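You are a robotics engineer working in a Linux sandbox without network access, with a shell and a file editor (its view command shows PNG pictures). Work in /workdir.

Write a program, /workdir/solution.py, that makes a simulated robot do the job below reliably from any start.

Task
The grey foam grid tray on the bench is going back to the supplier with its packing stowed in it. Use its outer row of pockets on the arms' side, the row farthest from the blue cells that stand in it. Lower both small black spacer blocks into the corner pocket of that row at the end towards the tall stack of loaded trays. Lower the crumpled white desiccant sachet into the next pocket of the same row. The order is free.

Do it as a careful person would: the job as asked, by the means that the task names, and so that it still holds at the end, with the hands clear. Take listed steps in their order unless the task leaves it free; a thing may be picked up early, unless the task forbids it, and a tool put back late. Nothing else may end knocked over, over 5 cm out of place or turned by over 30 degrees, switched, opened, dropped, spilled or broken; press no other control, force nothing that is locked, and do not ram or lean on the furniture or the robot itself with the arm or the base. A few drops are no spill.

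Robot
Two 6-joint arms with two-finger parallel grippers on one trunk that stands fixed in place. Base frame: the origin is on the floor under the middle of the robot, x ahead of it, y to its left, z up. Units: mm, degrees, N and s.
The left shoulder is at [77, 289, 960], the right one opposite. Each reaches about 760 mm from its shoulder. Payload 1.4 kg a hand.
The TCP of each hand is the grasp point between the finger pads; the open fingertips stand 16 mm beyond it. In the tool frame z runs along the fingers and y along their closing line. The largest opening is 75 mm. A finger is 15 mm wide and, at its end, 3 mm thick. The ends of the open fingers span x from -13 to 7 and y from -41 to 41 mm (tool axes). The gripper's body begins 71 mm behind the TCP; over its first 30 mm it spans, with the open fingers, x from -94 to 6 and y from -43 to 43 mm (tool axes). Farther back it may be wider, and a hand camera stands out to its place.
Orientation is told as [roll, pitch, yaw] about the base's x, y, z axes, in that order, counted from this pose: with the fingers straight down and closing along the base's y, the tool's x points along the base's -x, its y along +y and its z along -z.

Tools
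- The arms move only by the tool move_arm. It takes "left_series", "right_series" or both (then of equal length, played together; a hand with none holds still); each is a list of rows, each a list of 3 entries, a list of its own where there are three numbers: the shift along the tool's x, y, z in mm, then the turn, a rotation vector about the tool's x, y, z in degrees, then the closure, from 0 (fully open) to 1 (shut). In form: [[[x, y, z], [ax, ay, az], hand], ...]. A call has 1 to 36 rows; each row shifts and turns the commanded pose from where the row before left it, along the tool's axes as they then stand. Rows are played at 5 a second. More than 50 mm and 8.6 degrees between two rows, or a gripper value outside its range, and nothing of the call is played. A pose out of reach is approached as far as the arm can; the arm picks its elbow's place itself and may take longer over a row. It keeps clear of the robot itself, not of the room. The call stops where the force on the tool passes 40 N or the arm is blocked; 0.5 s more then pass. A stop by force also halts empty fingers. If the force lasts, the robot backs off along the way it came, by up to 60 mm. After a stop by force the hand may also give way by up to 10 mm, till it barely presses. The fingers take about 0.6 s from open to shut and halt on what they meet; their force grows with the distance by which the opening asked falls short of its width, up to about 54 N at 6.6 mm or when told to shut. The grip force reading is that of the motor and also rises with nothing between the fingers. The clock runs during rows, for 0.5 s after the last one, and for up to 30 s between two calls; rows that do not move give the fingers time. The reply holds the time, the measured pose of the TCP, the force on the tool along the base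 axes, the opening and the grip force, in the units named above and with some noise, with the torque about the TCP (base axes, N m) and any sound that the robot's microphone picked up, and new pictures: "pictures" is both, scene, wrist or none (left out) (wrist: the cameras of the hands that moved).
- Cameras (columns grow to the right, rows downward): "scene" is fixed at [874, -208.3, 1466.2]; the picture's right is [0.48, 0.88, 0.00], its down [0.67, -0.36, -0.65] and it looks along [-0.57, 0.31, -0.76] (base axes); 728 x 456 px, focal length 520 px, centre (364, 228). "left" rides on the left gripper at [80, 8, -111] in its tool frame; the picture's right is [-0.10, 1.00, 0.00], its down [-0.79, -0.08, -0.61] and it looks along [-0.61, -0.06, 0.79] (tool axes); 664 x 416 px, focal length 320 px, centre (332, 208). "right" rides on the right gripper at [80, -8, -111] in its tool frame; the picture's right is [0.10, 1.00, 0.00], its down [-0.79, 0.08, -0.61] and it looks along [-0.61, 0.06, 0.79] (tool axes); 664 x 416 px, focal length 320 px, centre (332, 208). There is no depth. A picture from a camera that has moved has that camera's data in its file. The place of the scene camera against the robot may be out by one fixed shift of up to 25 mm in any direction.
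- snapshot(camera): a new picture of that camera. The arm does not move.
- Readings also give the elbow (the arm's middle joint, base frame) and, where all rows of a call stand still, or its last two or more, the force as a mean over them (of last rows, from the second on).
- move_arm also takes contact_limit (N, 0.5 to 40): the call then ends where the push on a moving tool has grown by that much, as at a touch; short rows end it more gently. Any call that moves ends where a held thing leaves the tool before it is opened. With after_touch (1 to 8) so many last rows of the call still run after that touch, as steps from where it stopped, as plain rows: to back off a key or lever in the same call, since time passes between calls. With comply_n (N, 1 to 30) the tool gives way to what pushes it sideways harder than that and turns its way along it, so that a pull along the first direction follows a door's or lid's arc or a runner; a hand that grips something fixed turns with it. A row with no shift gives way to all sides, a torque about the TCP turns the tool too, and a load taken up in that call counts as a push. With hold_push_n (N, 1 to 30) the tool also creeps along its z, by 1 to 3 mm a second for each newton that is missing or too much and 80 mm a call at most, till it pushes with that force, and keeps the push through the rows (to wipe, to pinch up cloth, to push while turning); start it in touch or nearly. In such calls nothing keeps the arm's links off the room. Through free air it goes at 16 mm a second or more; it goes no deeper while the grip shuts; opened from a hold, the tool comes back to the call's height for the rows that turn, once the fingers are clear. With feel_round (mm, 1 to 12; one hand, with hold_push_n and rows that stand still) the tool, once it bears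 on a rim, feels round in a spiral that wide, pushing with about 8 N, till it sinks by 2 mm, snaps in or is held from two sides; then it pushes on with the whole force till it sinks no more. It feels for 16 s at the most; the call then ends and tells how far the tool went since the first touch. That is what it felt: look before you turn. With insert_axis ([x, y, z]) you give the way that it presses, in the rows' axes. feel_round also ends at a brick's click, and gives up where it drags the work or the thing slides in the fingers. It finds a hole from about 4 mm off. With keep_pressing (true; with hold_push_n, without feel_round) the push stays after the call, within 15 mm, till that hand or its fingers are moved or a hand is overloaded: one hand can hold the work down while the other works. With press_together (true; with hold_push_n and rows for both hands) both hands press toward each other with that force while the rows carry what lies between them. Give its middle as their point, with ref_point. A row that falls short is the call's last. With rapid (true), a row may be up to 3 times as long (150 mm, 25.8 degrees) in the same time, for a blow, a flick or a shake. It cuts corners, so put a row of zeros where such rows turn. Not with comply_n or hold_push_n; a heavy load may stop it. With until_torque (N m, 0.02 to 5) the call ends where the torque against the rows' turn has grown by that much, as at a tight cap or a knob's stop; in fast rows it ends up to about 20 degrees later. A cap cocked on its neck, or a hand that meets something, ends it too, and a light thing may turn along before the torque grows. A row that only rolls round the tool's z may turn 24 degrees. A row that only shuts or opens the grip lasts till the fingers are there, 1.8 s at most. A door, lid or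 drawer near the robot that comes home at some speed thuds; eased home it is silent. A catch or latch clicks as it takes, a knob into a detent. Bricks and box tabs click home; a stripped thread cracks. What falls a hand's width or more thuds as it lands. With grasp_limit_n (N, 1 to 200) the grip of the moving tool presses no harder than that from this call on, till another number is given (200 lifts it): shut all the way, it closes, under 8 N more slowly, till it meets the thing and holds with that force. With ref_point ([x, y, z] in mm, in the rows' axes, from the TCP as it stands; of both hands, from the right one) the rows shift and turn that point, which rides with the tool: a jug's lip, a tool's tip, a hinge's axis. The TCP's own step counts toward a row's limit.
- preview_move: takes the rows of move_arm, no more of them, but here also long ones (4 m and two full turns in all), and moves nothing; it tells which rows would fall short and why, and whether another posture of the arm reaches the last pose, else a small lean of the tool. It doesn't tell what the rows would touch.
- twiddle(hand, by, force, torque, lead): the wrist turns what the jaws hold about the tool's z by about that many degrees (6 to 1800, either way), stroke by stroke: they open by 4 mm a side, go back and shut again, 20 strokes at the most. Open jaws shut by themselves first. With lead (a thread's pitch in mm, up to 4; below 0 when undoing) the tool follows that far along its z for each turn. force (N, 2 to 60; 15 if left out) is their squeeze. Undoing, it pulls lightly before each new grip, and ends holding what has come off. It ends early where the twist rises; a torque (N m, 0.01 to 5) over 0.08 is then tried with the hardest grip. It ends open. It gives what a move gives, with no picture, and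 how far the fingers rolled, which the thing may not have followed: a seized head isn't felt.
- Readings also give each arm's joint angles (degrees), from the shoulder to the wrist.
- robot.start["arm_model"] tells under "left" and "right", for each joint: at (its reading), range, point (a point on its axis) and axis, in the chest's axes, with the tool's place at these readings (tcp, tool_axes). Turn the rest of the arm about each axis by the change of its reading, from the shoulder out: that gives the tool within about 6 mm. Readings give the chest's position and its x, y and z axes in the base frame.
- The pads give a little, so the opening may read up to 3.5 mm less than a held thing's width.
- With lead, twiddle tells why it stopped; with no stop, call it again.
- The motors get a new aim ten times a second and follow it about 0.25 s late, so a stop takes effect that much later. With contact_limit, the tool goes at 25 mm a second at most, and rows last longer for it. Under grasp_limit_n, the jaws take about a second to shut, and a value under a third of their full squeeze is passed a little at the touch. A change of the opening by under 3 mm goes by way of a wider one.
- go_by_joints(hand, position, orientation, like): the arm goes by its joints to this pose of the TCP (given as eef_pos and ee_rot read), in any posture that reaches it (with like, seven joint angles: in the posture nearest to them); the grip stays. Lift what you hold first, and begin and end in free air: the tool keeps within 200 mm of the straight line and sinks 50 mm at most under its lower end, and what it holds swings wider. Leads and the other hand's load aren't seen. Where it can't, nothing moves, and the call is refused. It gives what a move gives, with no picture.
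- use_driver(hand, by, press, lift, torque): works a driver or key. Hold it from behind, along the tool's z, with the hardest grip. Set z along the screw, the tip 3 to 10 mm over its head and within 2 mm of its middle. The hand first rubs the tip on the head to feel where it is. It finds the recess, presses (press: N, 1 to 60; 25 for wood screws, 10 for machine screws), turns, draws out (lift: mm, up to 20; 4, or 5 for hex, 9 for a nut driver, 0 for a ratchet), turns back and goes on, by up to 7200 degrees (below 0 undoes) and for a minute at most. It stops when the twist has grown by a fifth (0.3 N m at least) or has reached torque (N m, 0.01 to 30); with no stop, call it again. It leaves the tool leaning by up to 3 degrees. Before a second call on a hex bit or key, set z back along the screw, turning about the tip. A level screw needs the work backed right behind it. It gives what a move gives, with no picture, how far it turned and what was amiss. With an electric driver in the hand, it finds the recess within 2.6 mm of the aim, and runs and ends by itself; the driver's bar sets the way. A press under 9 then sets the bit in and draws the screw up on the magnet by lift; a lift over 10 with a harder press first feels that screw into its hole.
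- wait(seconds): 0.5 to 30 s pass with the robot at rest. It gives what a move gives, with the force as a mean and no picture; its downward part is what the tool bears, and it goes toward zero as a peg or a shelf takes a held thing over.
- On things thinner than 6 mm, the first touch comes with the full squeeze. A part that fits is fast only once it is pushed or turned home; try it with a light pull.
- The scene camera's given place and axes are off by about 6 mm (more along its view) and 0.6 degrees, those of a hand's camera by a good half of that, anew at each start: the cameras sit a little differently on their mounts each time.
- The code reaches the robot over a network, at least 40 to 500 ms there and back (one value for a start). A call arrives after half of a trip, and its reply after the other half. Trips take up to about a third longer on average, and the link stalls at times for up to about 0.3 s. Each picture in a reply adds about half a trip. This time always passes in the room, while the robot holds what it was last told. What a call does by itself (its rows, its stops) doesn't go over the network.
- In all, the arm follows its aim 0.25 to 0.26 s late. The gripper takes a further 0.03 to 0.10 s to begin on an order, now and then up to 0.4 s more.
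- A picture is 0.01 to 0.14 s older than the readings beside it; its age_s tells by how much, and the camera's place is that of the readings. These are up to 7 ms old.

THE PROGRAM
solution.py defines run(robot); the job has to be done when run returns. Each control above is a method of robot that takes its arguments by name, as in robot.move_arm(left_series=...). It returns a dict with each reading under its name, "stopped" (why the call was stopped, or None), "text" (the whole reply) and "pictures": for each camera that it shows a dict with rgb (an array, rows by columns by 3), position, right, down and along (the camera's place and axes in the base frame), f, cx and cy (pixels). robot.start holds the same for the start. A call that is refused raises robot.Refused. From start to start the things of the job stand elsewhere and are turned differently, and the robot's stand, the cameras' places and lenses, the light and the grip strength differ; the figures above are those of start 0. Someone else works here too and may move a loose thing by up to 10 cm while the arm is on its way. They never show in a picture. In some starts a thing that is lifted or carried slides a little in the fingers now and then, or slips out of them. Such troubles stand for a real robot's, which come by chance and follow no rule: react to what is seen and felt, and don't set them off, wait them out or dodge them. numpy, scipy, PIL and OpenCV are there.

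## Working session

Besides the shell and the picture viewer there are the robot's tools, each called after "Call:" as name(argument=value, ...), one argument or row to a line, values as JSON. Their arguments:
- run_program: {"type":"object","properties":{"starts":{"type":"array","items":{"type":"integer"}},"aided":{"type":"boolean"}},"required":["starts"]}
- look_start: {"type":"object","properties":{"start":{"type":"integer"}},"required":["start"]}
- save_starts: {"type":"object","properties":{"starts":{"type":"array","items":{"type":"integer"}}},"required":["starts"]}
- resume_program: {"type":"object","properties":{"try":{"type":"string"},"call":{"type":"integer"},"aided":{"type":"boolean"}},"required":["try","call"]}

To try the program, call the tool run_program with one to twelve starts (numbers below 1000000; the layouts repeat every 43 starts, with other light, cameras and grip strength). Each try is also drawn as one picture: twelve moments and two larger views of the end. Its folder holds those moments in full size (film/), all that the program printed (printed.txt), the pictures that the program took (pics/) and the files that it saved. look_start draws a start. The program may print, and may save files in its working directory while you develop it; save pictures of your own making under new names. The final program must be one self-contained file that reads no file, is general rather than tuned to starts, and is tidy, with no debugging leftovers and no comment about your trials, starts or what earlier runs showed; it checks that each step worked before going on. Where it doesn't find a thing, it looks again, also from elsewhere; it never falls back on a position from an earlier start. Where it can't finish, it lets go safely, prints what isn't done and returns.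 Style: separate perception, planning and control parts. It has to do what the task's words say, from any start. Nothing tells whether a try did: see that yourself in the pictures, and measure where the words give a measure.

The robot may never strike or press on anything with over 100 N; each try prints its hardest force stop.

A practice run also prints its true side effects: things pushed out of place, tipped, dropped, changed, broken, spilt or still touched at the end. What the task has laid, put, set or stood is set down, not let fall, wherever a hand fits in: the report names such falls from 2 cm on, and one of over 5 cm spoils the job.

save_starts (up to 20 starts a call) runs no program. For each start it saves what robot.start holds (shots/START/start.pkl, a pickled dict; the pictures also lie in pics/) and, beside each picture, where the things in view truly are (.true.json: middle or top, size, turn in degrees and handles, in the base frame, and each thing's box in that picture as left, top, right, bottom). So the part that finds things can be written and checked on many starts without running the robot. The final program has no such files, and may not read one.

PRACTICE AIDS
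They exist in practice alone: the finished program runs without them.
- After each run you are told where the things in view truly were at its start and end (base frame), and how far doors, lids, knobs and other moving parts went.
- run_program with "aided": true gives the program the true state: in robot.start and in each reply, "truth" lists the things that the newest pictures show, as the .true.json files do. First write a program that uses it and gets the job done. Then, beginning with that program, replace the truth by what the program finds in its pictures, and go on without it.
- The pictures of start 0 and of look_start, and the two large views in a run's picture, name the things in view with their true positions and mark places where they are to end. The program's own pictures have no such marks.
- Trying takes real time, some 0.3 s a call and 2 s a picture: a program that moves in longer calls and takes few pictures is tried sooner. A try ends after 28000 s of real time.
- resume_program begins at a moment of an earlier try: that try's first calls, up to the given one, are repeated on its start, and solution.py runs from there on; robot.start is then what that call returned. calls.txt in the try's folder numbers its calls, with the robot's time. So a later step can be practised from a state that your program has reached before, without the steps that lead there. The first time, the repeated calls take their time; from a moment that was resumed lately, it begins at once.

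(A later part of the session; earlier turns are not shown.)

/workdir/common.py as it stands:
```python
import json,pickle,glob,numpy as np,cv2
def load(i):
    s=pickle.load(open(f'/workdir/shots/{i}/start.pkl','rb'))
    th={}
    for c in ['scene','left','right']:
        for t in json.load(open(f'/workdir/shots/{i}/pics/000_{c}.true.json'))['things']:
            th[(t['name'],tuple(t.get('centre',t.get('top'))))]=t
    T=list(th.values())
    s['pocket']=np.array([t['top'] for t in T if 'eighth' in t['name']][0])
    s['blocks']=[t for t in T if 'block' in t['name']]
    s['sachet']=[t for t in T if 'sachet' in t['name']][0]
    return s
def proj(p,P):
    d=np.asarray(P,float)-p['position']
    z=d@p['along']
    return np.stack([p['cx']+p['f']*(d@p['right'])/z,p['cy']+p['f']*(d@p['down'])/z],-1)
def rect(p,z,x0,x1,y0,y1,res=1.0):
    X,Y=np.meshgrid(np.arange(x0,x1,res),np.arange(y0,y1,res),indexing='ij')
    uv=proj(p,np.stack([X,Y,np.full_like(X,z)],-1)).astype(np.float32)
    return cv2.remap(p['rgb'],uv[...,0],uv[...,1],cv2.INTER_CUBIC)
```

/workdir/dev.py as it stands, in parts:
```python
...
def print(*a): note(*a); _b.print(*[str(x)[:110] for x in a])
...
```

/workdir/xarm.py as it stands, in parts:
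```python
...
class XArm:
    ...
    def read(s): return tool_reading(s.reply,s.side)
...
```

Call:
run_program(
  starts=[1003,2210,3417,4624,5831,7038,8245,9452,10659,11866,13073,14280],
)

```text
start 1003: the program ran to its end; ended at 317 s after 155 calls; force stops 0; side effects: none; picture: runs/024_start1003/film.png
truly, at the start (base frame, mm): spacer block middle [483.0, -91.0, 713.0], turned -94.0 degrees; front row eighth pocket top [483.0, 135.0, 744.0], turned -90.0 degrees; spacer block middle [502.0, 6.0, 713.0], turned -71.0 degrees; desiccant sachet middle [642.0, 69.0, 827.0], turned -90.0 degrees; front row seventh pocket top [483.0, 260.0, 744.0], turned -90.0 degrees
truly, at the end (base frame, mm): spacer block middle [451.0, 137.0, 757.0], turned -92.0 degrees; front row eighth pocket top [483.0, 135.0, 744.0], turned -90.0 degrees; spacer block middle [532.0, 134.0, 757.0], turned -91.0 degrees; desiccant sachet middle [487.0, 260.0, 792.0], turned -82.0 degrees; front row seventh pocket top [483.0, 260.0, 744.0], turned -90.0 degrees
Setback: stopped in row 5 (left hand): the held thing left the tool; the commanded pose is now the measured one
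All stowed.

start 2210: the program ran to its end; ended at 268 s after 122 calls; force stops 0; side effects: none; picture: runs/024_start2210/film.png
truly, at the start (base frame, mm): spacer block middle [372.0, -131.0, 713.0], turned -116.0 degrees; front row eighth pocket top [433.0, 122.0, 744.0], turned -90.0 degrees; spacer block middle [474.0, -155.0, 713.0], turned -119.0 degrees; desiccant sachet middle [592.0, 55.0, 827.0], turned -90.0 degrees; front row seventh pocket top [433.0, 246.0, 744.0], turned -90.0 degrees
truly, at the end (base frame, mm): spacer block middle [477.0, 124.0, 757.0], turned -89.0 degrees; front row eighth pocket top [433.0, 122.0, 744.0], turned -90.0 degrees; spacer block middle [388.0, 122.0, 757.0], turned -91.0 degrees; desiccant sachet middle [435.0, 251.0, 792.0], turned -90.0 degrees; front row seventh pocket top [433.0, 246.0, 744.0], turned -90.0 degrees
All stowed.

start 3417: the program ran to its end; ended at 217 s after 124 calls; force stops 0; side effects: none; picture: runs/024_start3417/film.png
truly, at the start (base frame, mm): spacer block middle [525.0, -168.0, 713.0], turned 101.0 degrees; front row eighth pocket top [564.0, -37.0, 744.0], turned -90.0 degrees; spacer block middle [690.0, -169.0, 713.0], turned 63.0 degrees; desiccant sachet middle [723.0, -103.0, 827.0], turned -90.0 degrees; front row seventh pocket top [564.0, 88.0, 744.0], turned -90.0 degrees
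truly, at the end (base frame, mm): spacer block middle [608.0, -33.0, 757.0], turned 90.0 degrees; front row eighth pocket top [564.0, -37.0, 744.0], turned -90.0 degrees; spacer block middle [526.0, -35.0, 757.0], turned 86.0 degrees; desiccant sachet middle [553.0, 88.0, 792.0], turned -88.0 degrees
All stowed.

start 4624: the program ran to its end; ended at 220 s after 121 calls; force stops 0; side effects: none; picture: runs/024_start4624/film.png
truly, at the start (base frame, mm): spacer block middle [451.0, -191.0, 713.0], turned -86.0 degrees; front row eighth pocket top [533.0, 100.0, 744.0], turned -90.0 degrees; spacer block middle [554.0, -90.0, 713.0], turned 112.0 degrees; desiccant sachet middle [692.0, 34.0, 827.0], turned -90.0 degrees; front row seventh pocket top [533.0, 225.0, 744.0], turned -90.0 degrees
truly, at the end (base frame, mm): spacer block middle [576.0, 102.0, 757.0], turned -87.0 degrees; front row eighth pocket top [533.0, 100.0, 744.0], turned -90.0 degrees; spacer block middle [496.0, 104.0, 757.0], turned 89.0 degrees; desiccant sachet middle [523.0, 231.0, 792.0], turned -92.0 degrees; front row seventh pocket top [533.0, 225.0, 744.0], turned -90.0 degrees
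All stowed.

start 5831: the program ran to its end; ended at 438 s after 189 calls; force stops 0; side effects: spacer on the floor; spacer was dropped, not set down; picture: runs/024_start5831/film.png
truly, at the start (base frame, mm): spacer block middle [447.0, -178.0, 713.0], turned -32.0 degrees; front row eighth pocket top [592.0, -37.0, 744.0], turned -90.0 degrees; spacer block middle [573.0, -181.0, 713.0], turned -119.0 degrees; desiccant sachet middle [751.0, -103.0, 827.0], turned -90.0 degrees; front row seventh pocket top [592.0, 88.0, 744.0], turned -90.0 degrees
truly, at the end (base frame, mm): spacer block middle [1005.0, -731.0, 13.0], turned 180.0 degrees; front row eighth pocket top [592.0, -37.0, 744.0], turned -90.0 degrees; spacer block middle [632.0, -34.0, 757.0], turned -94.0 degrees; desiccant sachet middle [582.0, 84.0, 792.0], turned -90.0 degrees
Setback: stopped in row 1 (right hand): the held thing left the tool; the commanded pose is now the measured one
Not stowed: 1 of 2 spacer block

start 7038: the program ran to its end; ended at 281 s after 149 calls; force stops 0; side effects: none; picture: runs/024_start7038/film.png
truly, at the start (base frame, mm): spacer block middle [333.0, -36.0, 713.0], turned 126.0 degrees; front row eighth pocket top [433.0, 108.0, 744.0], turned -90.0 degrees; spacer block middle [489.0, -97.0, 713.0], turned 89.0 degrees; desiccant sachet middle [592.0, 42.0, 827.0], turned -90.0 degrees; front row seventh pocket top [433.0, 233.0, 744.0], turned -90.0 degrees
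truly, at the end (base frame, mm): spacer block middle [395.0, 109.0, 757.0], turned 90.0 degrees; front row eighth pocket top [433.0, 108.0, 744.0], turned -90.0 degrees; spacer block middle [474.0, 112.0, 757.0], turned 91.0 degrees; desiccant sachet middle [439.0, 232.0, 792.0], turned -86.0 degrees; front row seventh pocket top [433.0, 233.0, 744.0], turned -90.0 degrees
Setback: the spacer block is not where it was
All stowed.

start 8245: the program ran to its end; ended at 232 s after 115 calls; force stops 0; side effects: none; picture: runs/024_start8245/film.png
truly, at the start (base frame, mm): spacer block middle [478.0, -175.0, 713.0], turned -121.0 degrees; front row eighth pocket top [483.0, 37.0, 744.0], turned -90.0 degrees; spacer block middle [624.0, -119.0, 713.0], turned -15.0 degrees; desiccant sachet middle [642.0, -29.0, 827.0], turned -90.0 degrees; front row seventh pocket top [483.0, 162.0, 744.0], turned -90.0 degrees
truly, at the end (base frame, mm): spacer block middle [528.0, 40.0, 757.0], turned -89.0 degrees; front row eighth pocket top [483.0, 37.0, 744.0], turned -90.0 degrees; spacer block middle [448.0, 42.0, 757.0], turned -89.0 degrees; desiccant sachet middle [471.0, 162.0, 792.0], turned -88.0 degrees
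All stowed.

start 9452: the program ran to its end; ended at 246 s after 117 calls; force stops 0; side effects: none; picture: runs/024_start9452/film.png
truly, at the start (base frame, mm): spacer block middle [401.0, -84.0, 713.0], turned -22.0 degrees; front row eighth pocket top [433.0, 100.0, 744.0], turned -90.0 degrees; spacer block middle [596.0, -60.0, 713.0], turned -89.0 degrees; desiccant sachet middle [592.0, 34.0, 827.0], turned -90.0 degrees; front row seventh pocket top [433.0, 225.0, 744.0], turned -90.0 degrees
truly, at the end (base frame, mm): spacer block middle [476.0, 100.0, 757.0], turned 90.0 degrees; front row eighth pocket top [433.0, 100.0, 744.0], turned -90.0 degrees; spacer block middle [394.0, 101.0, 757.0], turned -90.0 degrees; desiccant sachet middle [432.0, 216.0, 792.0], turned -86.0 degrees
All stowed.

start 10659: the program ran to its end; ended at 281 s after 126 calls; force stops 0; side effects: none; picture: runs/024_start10659/film.png
truly, at the start (base frame, mm): spacer block middle [454.0, -123.0, 713.0], turned -170.0 degrees; front row eighth pocket top [533.0, 139.0, 744.0], turned -90.0 degrees; spacer block middle [623.0, -32.0, 713.0], turned 139.0 degrees; desiccant sachet middle [692.0, 73.0, 827.0], turned -90.0 degrees; front row seventh pocket top [533.0, 264.0, 744.0], turned -90.0 degrees
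truly, at the end (base frame, mm): spacer block middle [573.0, 142.0, 757.0], turned -92.0 degrees; front row eighth pocket top [533.0, 139.0, 744.0], turned -90.0 degrees; spacer block middle [495.0, 142.0, 757.0], turned 91.0 degrees; desiccant sachet middle [517.0, 267.0, 792.0], turned -91.0 degrees; front row seventh pocket top [533.0, 264.0, 744.0], turned -90.0 degrees
All stowed.

start 11866: the program ran to its end; ended at 230 s after 127 calls; force stops 0; side effects: none; picture: runs/024_start11866/film.png
truly, at the start (base frame, mm): spacer block middle [404.0, 43.0, 713.0], turned 113.0 degrees; front row eighth pocket top [483.0, 174.0, 744.0], turned -90.0 degrees; spacer block middle [440.0, -66.0, 713.0], turned 11.0 degrees; desiccant sachet middle [642.0, 108.0, 827.0], turned -90.0 degrees; front row seventh pocket top [483.0, 299.0, 744.0], turned -90.0 degrees
truly, at the end (base frame, mm): spacer block middle [448.0, 175.0, 757.0], turned 87.0 degrees; front row eighth pocket top [483.0, 174.0, 744.0], turned -90.0 degrees; spacer block middle [529.0, 174.0, 757.0], turned 89.0 degrees; desiccant sachet middle [495.0, 299.0, 792.0], turned -88.0 degrees; front row seventh pocket top [483.0, 299.0, 744.0], turned -90.0 degrees
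All stowed.

start 13073: the program ran to its end; ended at 246 s after 122 calls; force stops 0; side effects: none; picture: runs/024_start13073/film.png
truly, at the start (base frame, mm): spacer block middle [625.0, -170.0, 713.0], turned 107.0 degrees; front row eighth pocket top [604.0, -37.0, 744.0], turned -90.0 degrees; spacer block middle [717.0, -183.0, 713.0], turned 54.0 degrees; desiccant sachet middle [763.0, -103.0, 827.0], turned -90.0 degrees; front row seventh pocket top [604.0, 88.0, 744.0], turned -90.0 degrees
truly, at the end (base frame, mm): spacer block middle [647.0, -32.0, 757.0], turned 88.0 degrees; front row eighth pocket top [604.0, -37.0, 744.0], turned -90.0 degrees; spacer block middle [563.0, -37.0, 757.0], turned 86.0 degrees; desiccant sachet middle [605.0, 98.0, 792.0], turned -94.0 degrees
All stowed.

start 14280: the program ran to its end; ended at 247 s after 123 calls; force stops 0; side effects: none; picture: runs/024_start14280/film.png
truly, at the start (base frame, mm): spacer block middle [342.0, -137.0, 713.0], turned -122.0 degrees; front row eighth pocket top [433.0, 114.0, 744.0], turned -90.0 degrees; spacer block middle [501.0, -64.0, 713.0], turned -132.0 degrees; desiccant sachet middle [592.0, 48.0, 827.0], turned -90.0 degrees; front row seventh pocket top [433.0, 239.0, 744.0], turned -90.0 degrees
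truly, at the end (base frame, mm): spacer block middle [475.0, 115.0, 757.0], turned -90.0 degrees; front row eighth pocket top [433.0, 114.0, 744.0], turned -90.0 degrees; spacer block middle [394.0, 116.0, 757.0], turned -91.0 degrees; desiccant sachet middle [428.0, 245.0, 792.0], turned -90.0 degrees; front row seventh pocket top [433.0, 239.0, 744.0], turned -90.0 degrees
All stowed.
```

```bash
cd /workdir; md5sum solution.py final_candidate.py; ls runs/024_start5831 runs/024_start5831/film; ls runs/024_start5831/pics | head -80 | tr '\n' ' '; echo; cut -c1-260 runs/024_start5831/calls.txt | grep -n -B14 -A6 "left the tool" | head -60
```

```text
152aeb483844068d8eac47ba7b92b9f1  solution.py
152aeb483844068d8eac47ba7b92b9f1  final_candidate.py
runs/024_start5831:
calls.txt
film
film.png
pics
printed.txt
solution.py

runs/024_start5831/film:
00_0s.png
01_22s.png
02_45s.png
03_71s.png
04_101s.png
05_130s.png
06_174s.png
07_208s.png
08_262s.png
09_321s.png
10_385s.png
11_438s.png
000_left.json 000_left.png 000_right.json 000_right.png 000_scene.json 000_scene.png 004_scene.json 004_scene.png 006_right.json 006_right.png 009_right.json 009_right.png 011_right.json 011_right.png 014_right.json 014_right.png 016_scene.json 016_scene.png 019_right.json 019_right.png 024_right.json 024_right.png 029_right.json 029_right.png 041_right.json 041_right.png 058_left.json 058_left.png 062_right.json 062_right.png 067_right.json 067_right.png 076_right.json 076_right.png 091_right.json 091_right.png 097_left.json 097_left.png 100_right.json 100_right.png 103_scene.json 103_scene.png 105_right.json 105_right.png 108_right.json 108_right.png 110_right.json 110_right.png 113_right.json 113_right.png 115_right.json 115_right.png 119_left.json 119_left.png 123_right.json 123_right.png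 125_right.json 125_right.png 127_right.json 127_right.png 132_right.json 132_right.png 140_right.json 140_right.png 151_right.json 151_right.png 166_right.json 166_right.png 168_right.json 168_right.png 171_left.json 171_left.png 175_right.json 175_right.png 177_scene.json 177_scene.png 179_right.json 179_right.png 181_right.json 181_right.png 
```

View /workdir/runs/024_start5831/film.png

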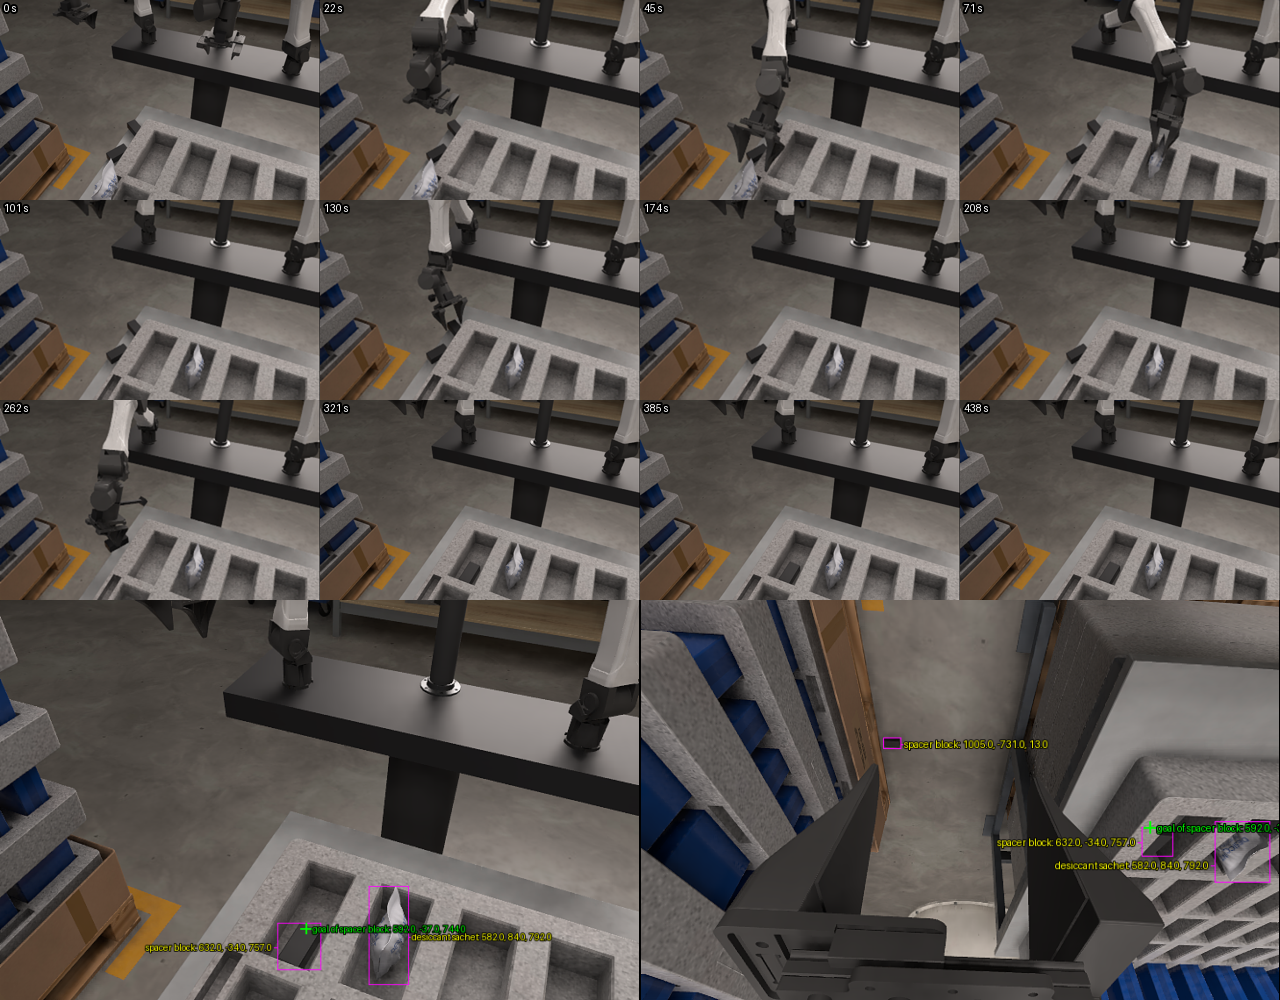

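View /workdir/runs/024_start14280/film.png

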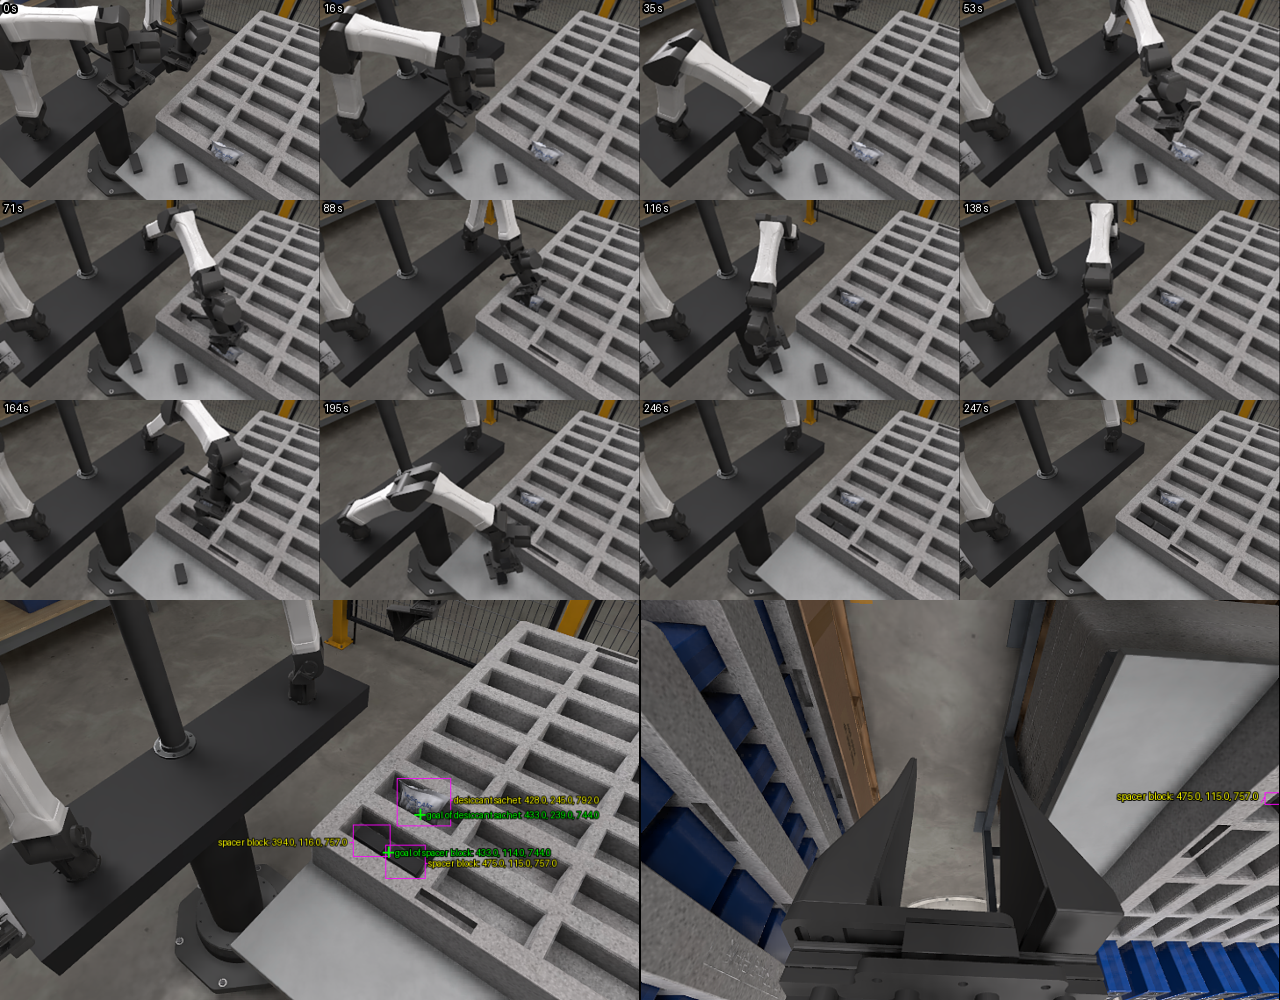

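```bash
cd /workdir; sed -n 74,100p runs/024_start5831/calls.txt | cut -c1-250; python3 - <<'E'
import cv2,numpy as np,json
d='runs/024_start5831/'
fs=['pics/076_right.png','film/05_130s.png','pics/091_right.png','pics/097_left.png','pics/100_right.png','pics/103_scene.png']
ims=[cv2.resize(cv2.imread(d+f),(664,416),interpolation=cv2.INTER_AREA) for f in fs]
for im,f in zip(ims,fs): cv2.putText(im,f,(5,405),0,.7,(0,255,255),2)
cv2.imwrite('v/a.png',np.vstack([np.hstack(ims[:3]),np.hstack(ims[3:])]))
print(json.load(open(d+'pics/091_right.json')))
E
```

```text
74 156.8 s go_by_joints
75 160.6 s move_arm
76 160.8 s snapshot
77 165.0 s move_arm
78 168.2 s move_arm
79 168.5 s snapshot
80 173.8 s move_arm
81 174.1 s snapshot
82 180.5 s move_arm
83 180.8 s snapshot
84 185.3 s move_arm
85 185.6 s snapshot
86 191.2 s move_arm
87 191.5 s snapshot
88 196.1 s move_arm
89 196.4 s snapshot
90 201.1 s move_arm
91 201.3 s snapshot
92 208.1 s move_arm
93 211.9 s move_arm
94 212.2 s snapshot
95 217.9 s move_arm
96 221.9 s move_arm
97 222.2 s snapshot
98 225.0 s move_arm
99 225.3 s snapshot
100 231.2 s move_arm
{'position': [254.0, -209.3, 1084.8], 'right': [-0.1398, 0.9901, -0.0158], 'down': [0.671, 0.1063, 0.7338], 'along': [0.7281, 0.092, -0.6792], 'f': 320.5, 'cx': 332.0, 'cy': 208.0, 'age_s': 0.021}
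```

View /workdir/v/a.png

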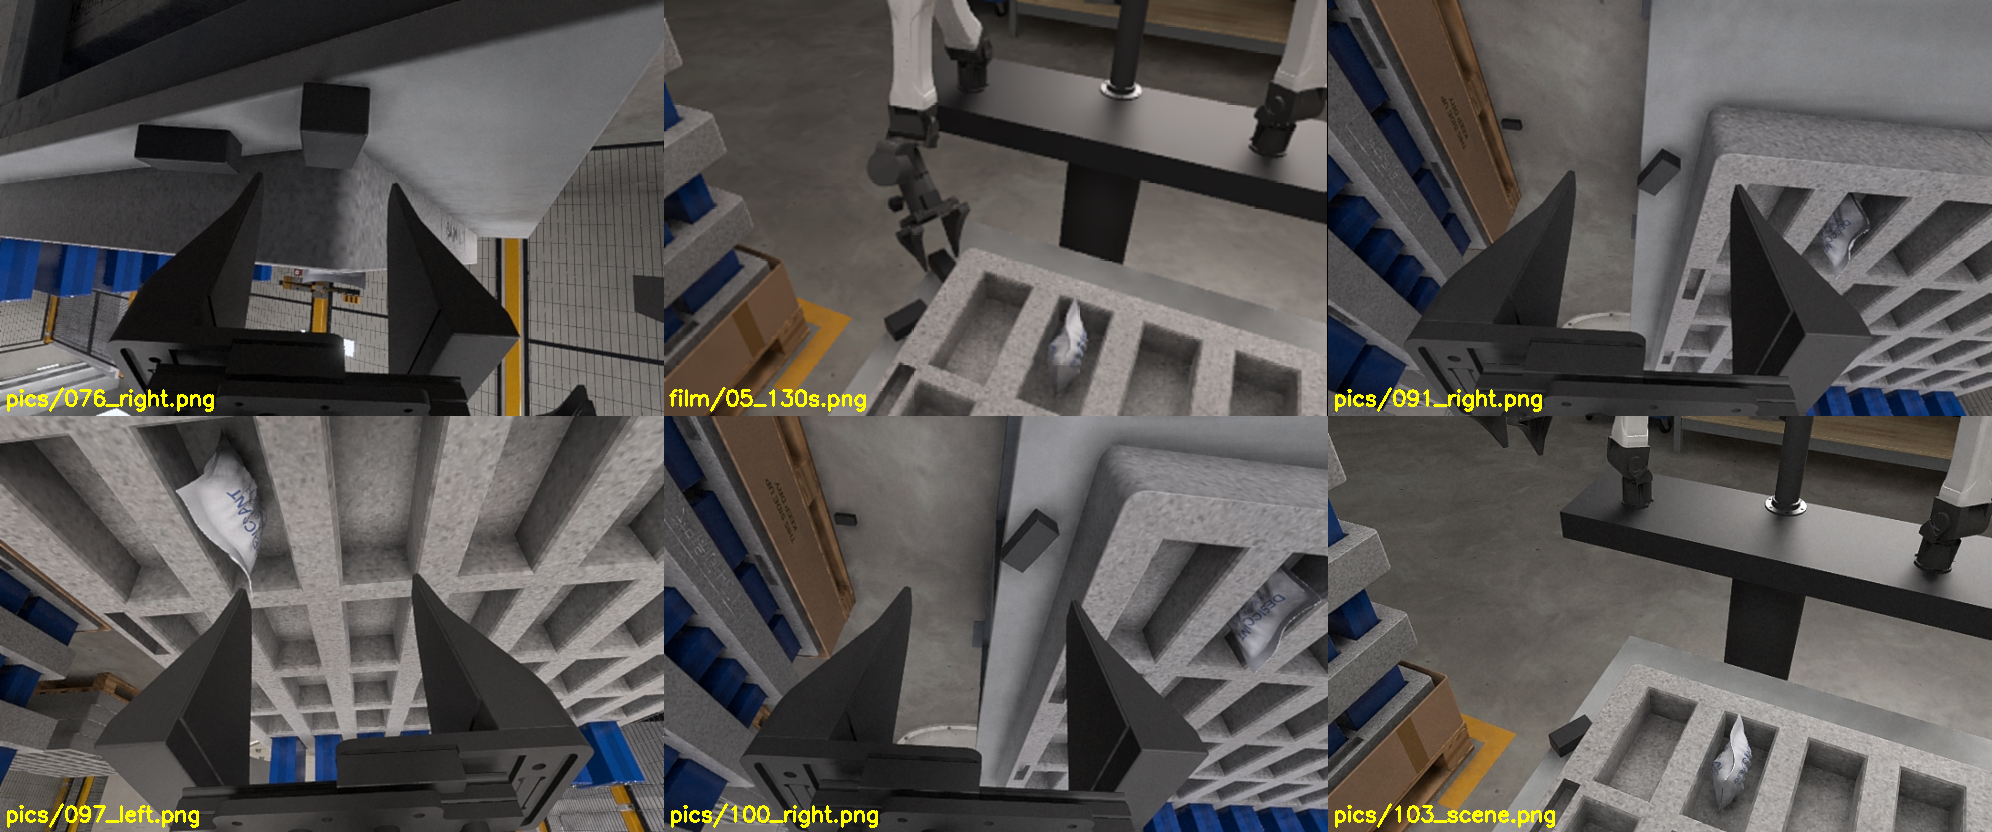

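```bash
cd /workdir; sed -n 50,76p runs/024_start5831/calls.txt | tr '\n' ';'; echo; python3 - <<'E'
import json
for n in ('062','067','076'): print(n,json.load(open(f'/workdir/runs/024_start5831/pics/{n}_right.json')))
E
echo; for d in runs/017_start26 runs/022_start69; do echo == $d; grep -A16 "^PLAN.*spacer" $d/log.txt | grep -v "fix\|look" | cut -c1-200 | head -14; done; cat t_bench.py | head -30; cat mkdrop.py dev_drop.py
```

```text
50 110.6 s move_arm;51 112.4 s move_arm;52 112.7 s snapshot;53 114.7 s move_arm;54 116.5 s move_arm;55 118.3 s move_arm;56 120.1 s move_arm;57 121.9 s move_arm;58 123.7 s move_arm;59 124.0 s snapshot;60 126.2 s move_arm;61 128.0 s move_arm;62 129.7 s move_arm;63 133.7 s move_arm;64 135.5 s move_arm;65 137.7 s move_arm;66 138.7 s move_arm;67 140.4 s wait;68 142.2 s move_arm;69 144.2 s move_arm;70 149.2 s move_arm;71 149.4 s snapshot;72 154.8 s move_arm;73 155.8 s move_arm;74 156.8 s go_by_joints;75 160.6 s move_arm;76 160.8 s snapshot;
062 {'position': [327.5, -388.7, 944.7], 'right': [-0.8901, 0.448, -0.084], 'down': [-0.0189, 0.148, 0.9888], 'along': [0.4554, 0.8818, -0.1232], 'f': 320.5, 'cx': 332.0, 'cy': 208.0, 'age_s': 0.05}
067 {'position': [328.2, -386.3, 867.1], 'right': [-0.8915, 0.446, -0.0793], 'down': [-0.0169, 0.1422, 0.9897], 'along': [0.4527, 0.8836, -0.1193], 'f': 320.5, 'cx': 332.0, 'cy': 208.0, 'age_s': 0.035}
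076 {'position': [360.8, -338.4, 785.4], 'right': [-0.8881, 0.452, -0.0832], 'down': [-0.0204, 0.1421, 0.9897], 'along': [0.4591, 0.8806, -0.117], 'f': 320.5, 'cx': 332.0, 'cy': 208.0, 'age_s': 0.03}

== runs/017_start26
PLAN ('right', 'spacer [-147.6 -142.4  -84.1] yaw 58 up 1.0 half [17.5 13.5] q 0.00', 5.5, -54.0) [-1. 14. 27. -0.  0. 10. -0. 13.  0. 38.  2. -2. 11.  5. 10.] 2.0s
   travel l to [-367.1  483.3  231.6] arch (0,) miss [-0.9 -1.2  1.1] op 75.1 t 88.7
   travel r to [-180.8 -191.   123.7] arch (0,) miss [-2.3  1.3 -1.3] op 74.7 t 92.8
   slide r  to [-178.6 -192.3   45. ] miss [-1.1 -0.8 -1.9 -0.2  0.4 -0.4] lag [-2.2 -0.9  1.6] F [ 0.  -0.3  0.8] op 55.1 t 101.5
   refind spacer [-149.  -145.1  -83.6] yaw 58 up 1.0 half [17.5 13.5] q 0.92 moved [-1.5 -2.7  0.6]
   close spacer [-149.  -145.1  -83.6] yaw 58 up 1.0 half [17.5 13.5] q 0.92 moved [-1.5 -2.7  0.6]
   slide r  to [-160.2 -163.1  -29.5] miss [ 0.9  0.2 -0.6 -0.1 -0.1 -0.1] lag [-2.3 -0.8  3.4] F [-4.2 -0.4  0.5] op 55.1 t 111.8
   close spacer [-150.  -144.1  -83.9] yaw 58 up 1.0 half [17.5 13.5] q 0.90 moved [-1.   1.  -0.3]
   slide r  to [-157.6 -156.4  -43.2] miss [-1.1  0.4 -1.2  0.   0.2  0.1] lag [-3.2 -0.4  2.4] F [-2.6 -0.3  1.8] op 55.1 t 113.8
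   slide r  to [-150.5 -145.   -70. ] miss [ 1.  -0.6  0.1  0.1 -0.  -0.2] lag [-2.4 -0.7  2.7] F [-6.  -1.4  2.8] op 55.1 t 117.2
   shut 34.4 44.3
--
PLAN ('right', 'spacer [ -22.5 -146.1  -83.4] yaw -30 up 1.0 half [17.5 13.5] q 0.00', 4.3, -54.0) [  3.  10.  21.   1.   7.   9.   1.  -1.   0. -41.   1.   1.   5.   1.   5.] 0.9s
   travel r to [ -65.7 -141.8  124. ] arch (0,) miss [-2.2 -1.4 -1. ] op 75.1 t 155.6
== runs/022_start69
PLAN ('right', 'spacer [-147.1 -141.8  -84.9] yaw 57 up 1.0 half [17.5 13.5] q 0.98', 5.2, -54.0) [ 2. 14. 28.  1. -0. 14.  3.  8.  0. 38.  2. -2. 11.  5. 10.] 1.8s
   travel l to [-364.4  486.   231.1] arch (0,) miss [0.8 0.3 0.3] op 75.0 t 84.0
   travel r to [-174.8 -188.2  123.2] arch (0,) miss [-0.2 -1.1 -1.8] op 75.0 t 88.2
   slide r  to [-174.7 -187.2   45. ] miss [ 0.5 -0.8  0.2  0.1  0.2 -0.4] lag [ 2.4 -2.4  4.5] F [-0.8 -0.3  2.4] op 63.0 t 93.7
   refind spacer [-148.3 -144.4  -83.5] yaw 58 up 1.0 half [17.5 13.5] q 0.92 moved [-1.3 -2.7  1.3]
   close spacer [-148.3 -144.4  -83.5] yaw 58 up 1.0 half [17.5 13.5] q 0.92 moved [-1.3 -2.7  1.3]
   slide r  to [-157.3 -159.3  -29. ] miss [0.7 0.4 0.3 0.  0.1 0.1] lag [-2.  -0.8  1.9] F [-5.4 -1.2  4.2] op 63.0 t 101.9
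   close spacer [-149.2 -144.5  -83.8] yaw 57 up 1.0 half [17.5 13.5] q 0.89 moved [-0.9 -0.  -0.3]
   slide r  to [-154.8 -153.8  -42.8] miss [-0.5 -0.2  0.1  0.1  0.1  0.4] lag [-2.4 -0.9  2.2] F [-2.  -1.5  1.4] op 63.0 t 103.8
   slide r  to [-148.1 -142.8  -69.9] miss [-0.5 -1.1 -0.  -0.1  0.1  0.1] lag [-2.  -1.5  1.4] F [-3.6 -2.1  2.2] op 63.0 t 107.0
   shut 34.6 17.2
--
PLAN ('right', 'spacer [ -22.8 -145.8  -83.1] yaw -30 up 1.0 half [17.5 13.5] q 0.97', 4.4, -54.0) [  5.  12.  18.   0.   6.  10.  -0.   1.   0. -40.   2.  -2.   8.   4.   3.] 0.7s
   travel r to [ -59.  -139.9  121.3] arch (0,) miss [-1.1  1.3 -3.7] op 74.7 t 145.4
from common import *
import sys
ims=[]
for i in sys.argv[1:]:
    s=load(int(i)); p=s['pictures']['scene']; P=s['pocket']
    im=rect(p,700,P[0]-260,P[0]+260,P[1]-420,P[1]+60,1.6)[...,::-1].copy()   # rows x, cols y
    im=im[::-1,::-1].copy()
    for y in range(-400,60,100): cv2.line(im,(int((60-y)/1.6),0),(int((60-y)/1.6),8),(0,255,255)); cv2.putText(im,str(y),(int((60-y)/1.6)-15,20),0,.35,(0,255,255))
    cv2.putText(im,'%s %s'%(i,P[:2]),(5,315),0,.45,(0,255,255))
    ims.append(im)
cv2.imwrite('v/a.png',np.vstack([np.hstack(ims[i:i+4]) for i in range(0,len(ims),4)]))
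import sys
from common import load
cases={}
for a in sys.argv[1:]:
    i,n,f=a.split(':'); cases[tuple(float(x) for x in load(int(i))['pocket'][:2])]=(int(n),float(f))
assert len(cases)==len(sys.argv)-1
open('solution.py','w').write(open('lib.py').read()+open('dev.py').read()+open('dev_drop.py').read().replace('= CASES','= %r'%cases))


# ---- development: let go of the load on purpose, to exercise the recovery
_CASES = CASES
_travel = Job.travel
_state = dict(n=-1, case=None)
def _travel2(s, arm, goal, load=None):
    if _state['case'] is None:
        y = [t['top'] for t in s.robot.start['truth'] if 'eighth' in t['name']][0]
        _state['case'] = _CASES[min(_CASES, key=lambda k: abs(k[0] - y[0]) + abs(k[1] - y[1]))]; print('CASE', _state['case'])
    if load is not None:
        _state['n'] += 1
        if _state['n'] == _state['case'][0]:
            _travel(s, arm, arm.pose.nudged(arm.pose.change_to(goal) * _state['case'][1]), load)
            arm.open_to(arm.opening + 12); arm.shut(20)
            raise Setback('let go on purpose at %s' % arm.pose.p)
    _travel(s, arm, goal, load)
Job.travel = _travel2
```

```bash
cd /workdir && md5sum solution.py final_candidate.py && wc -l solution.py && python3 -c "import ast;ast.parse(open('solution.py').read());print('ok')" && grep -n -i -E "open\(|pickle|truth|imwrite|\.save\(|np\.load" solution.py | head
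```

```text
152aeb483844068d8eac47ba7b92b9f1  solution.py
152aeb483844068d8eac47ba7b92b9f1  final_candidate.py
1719 solution.py
ok
```

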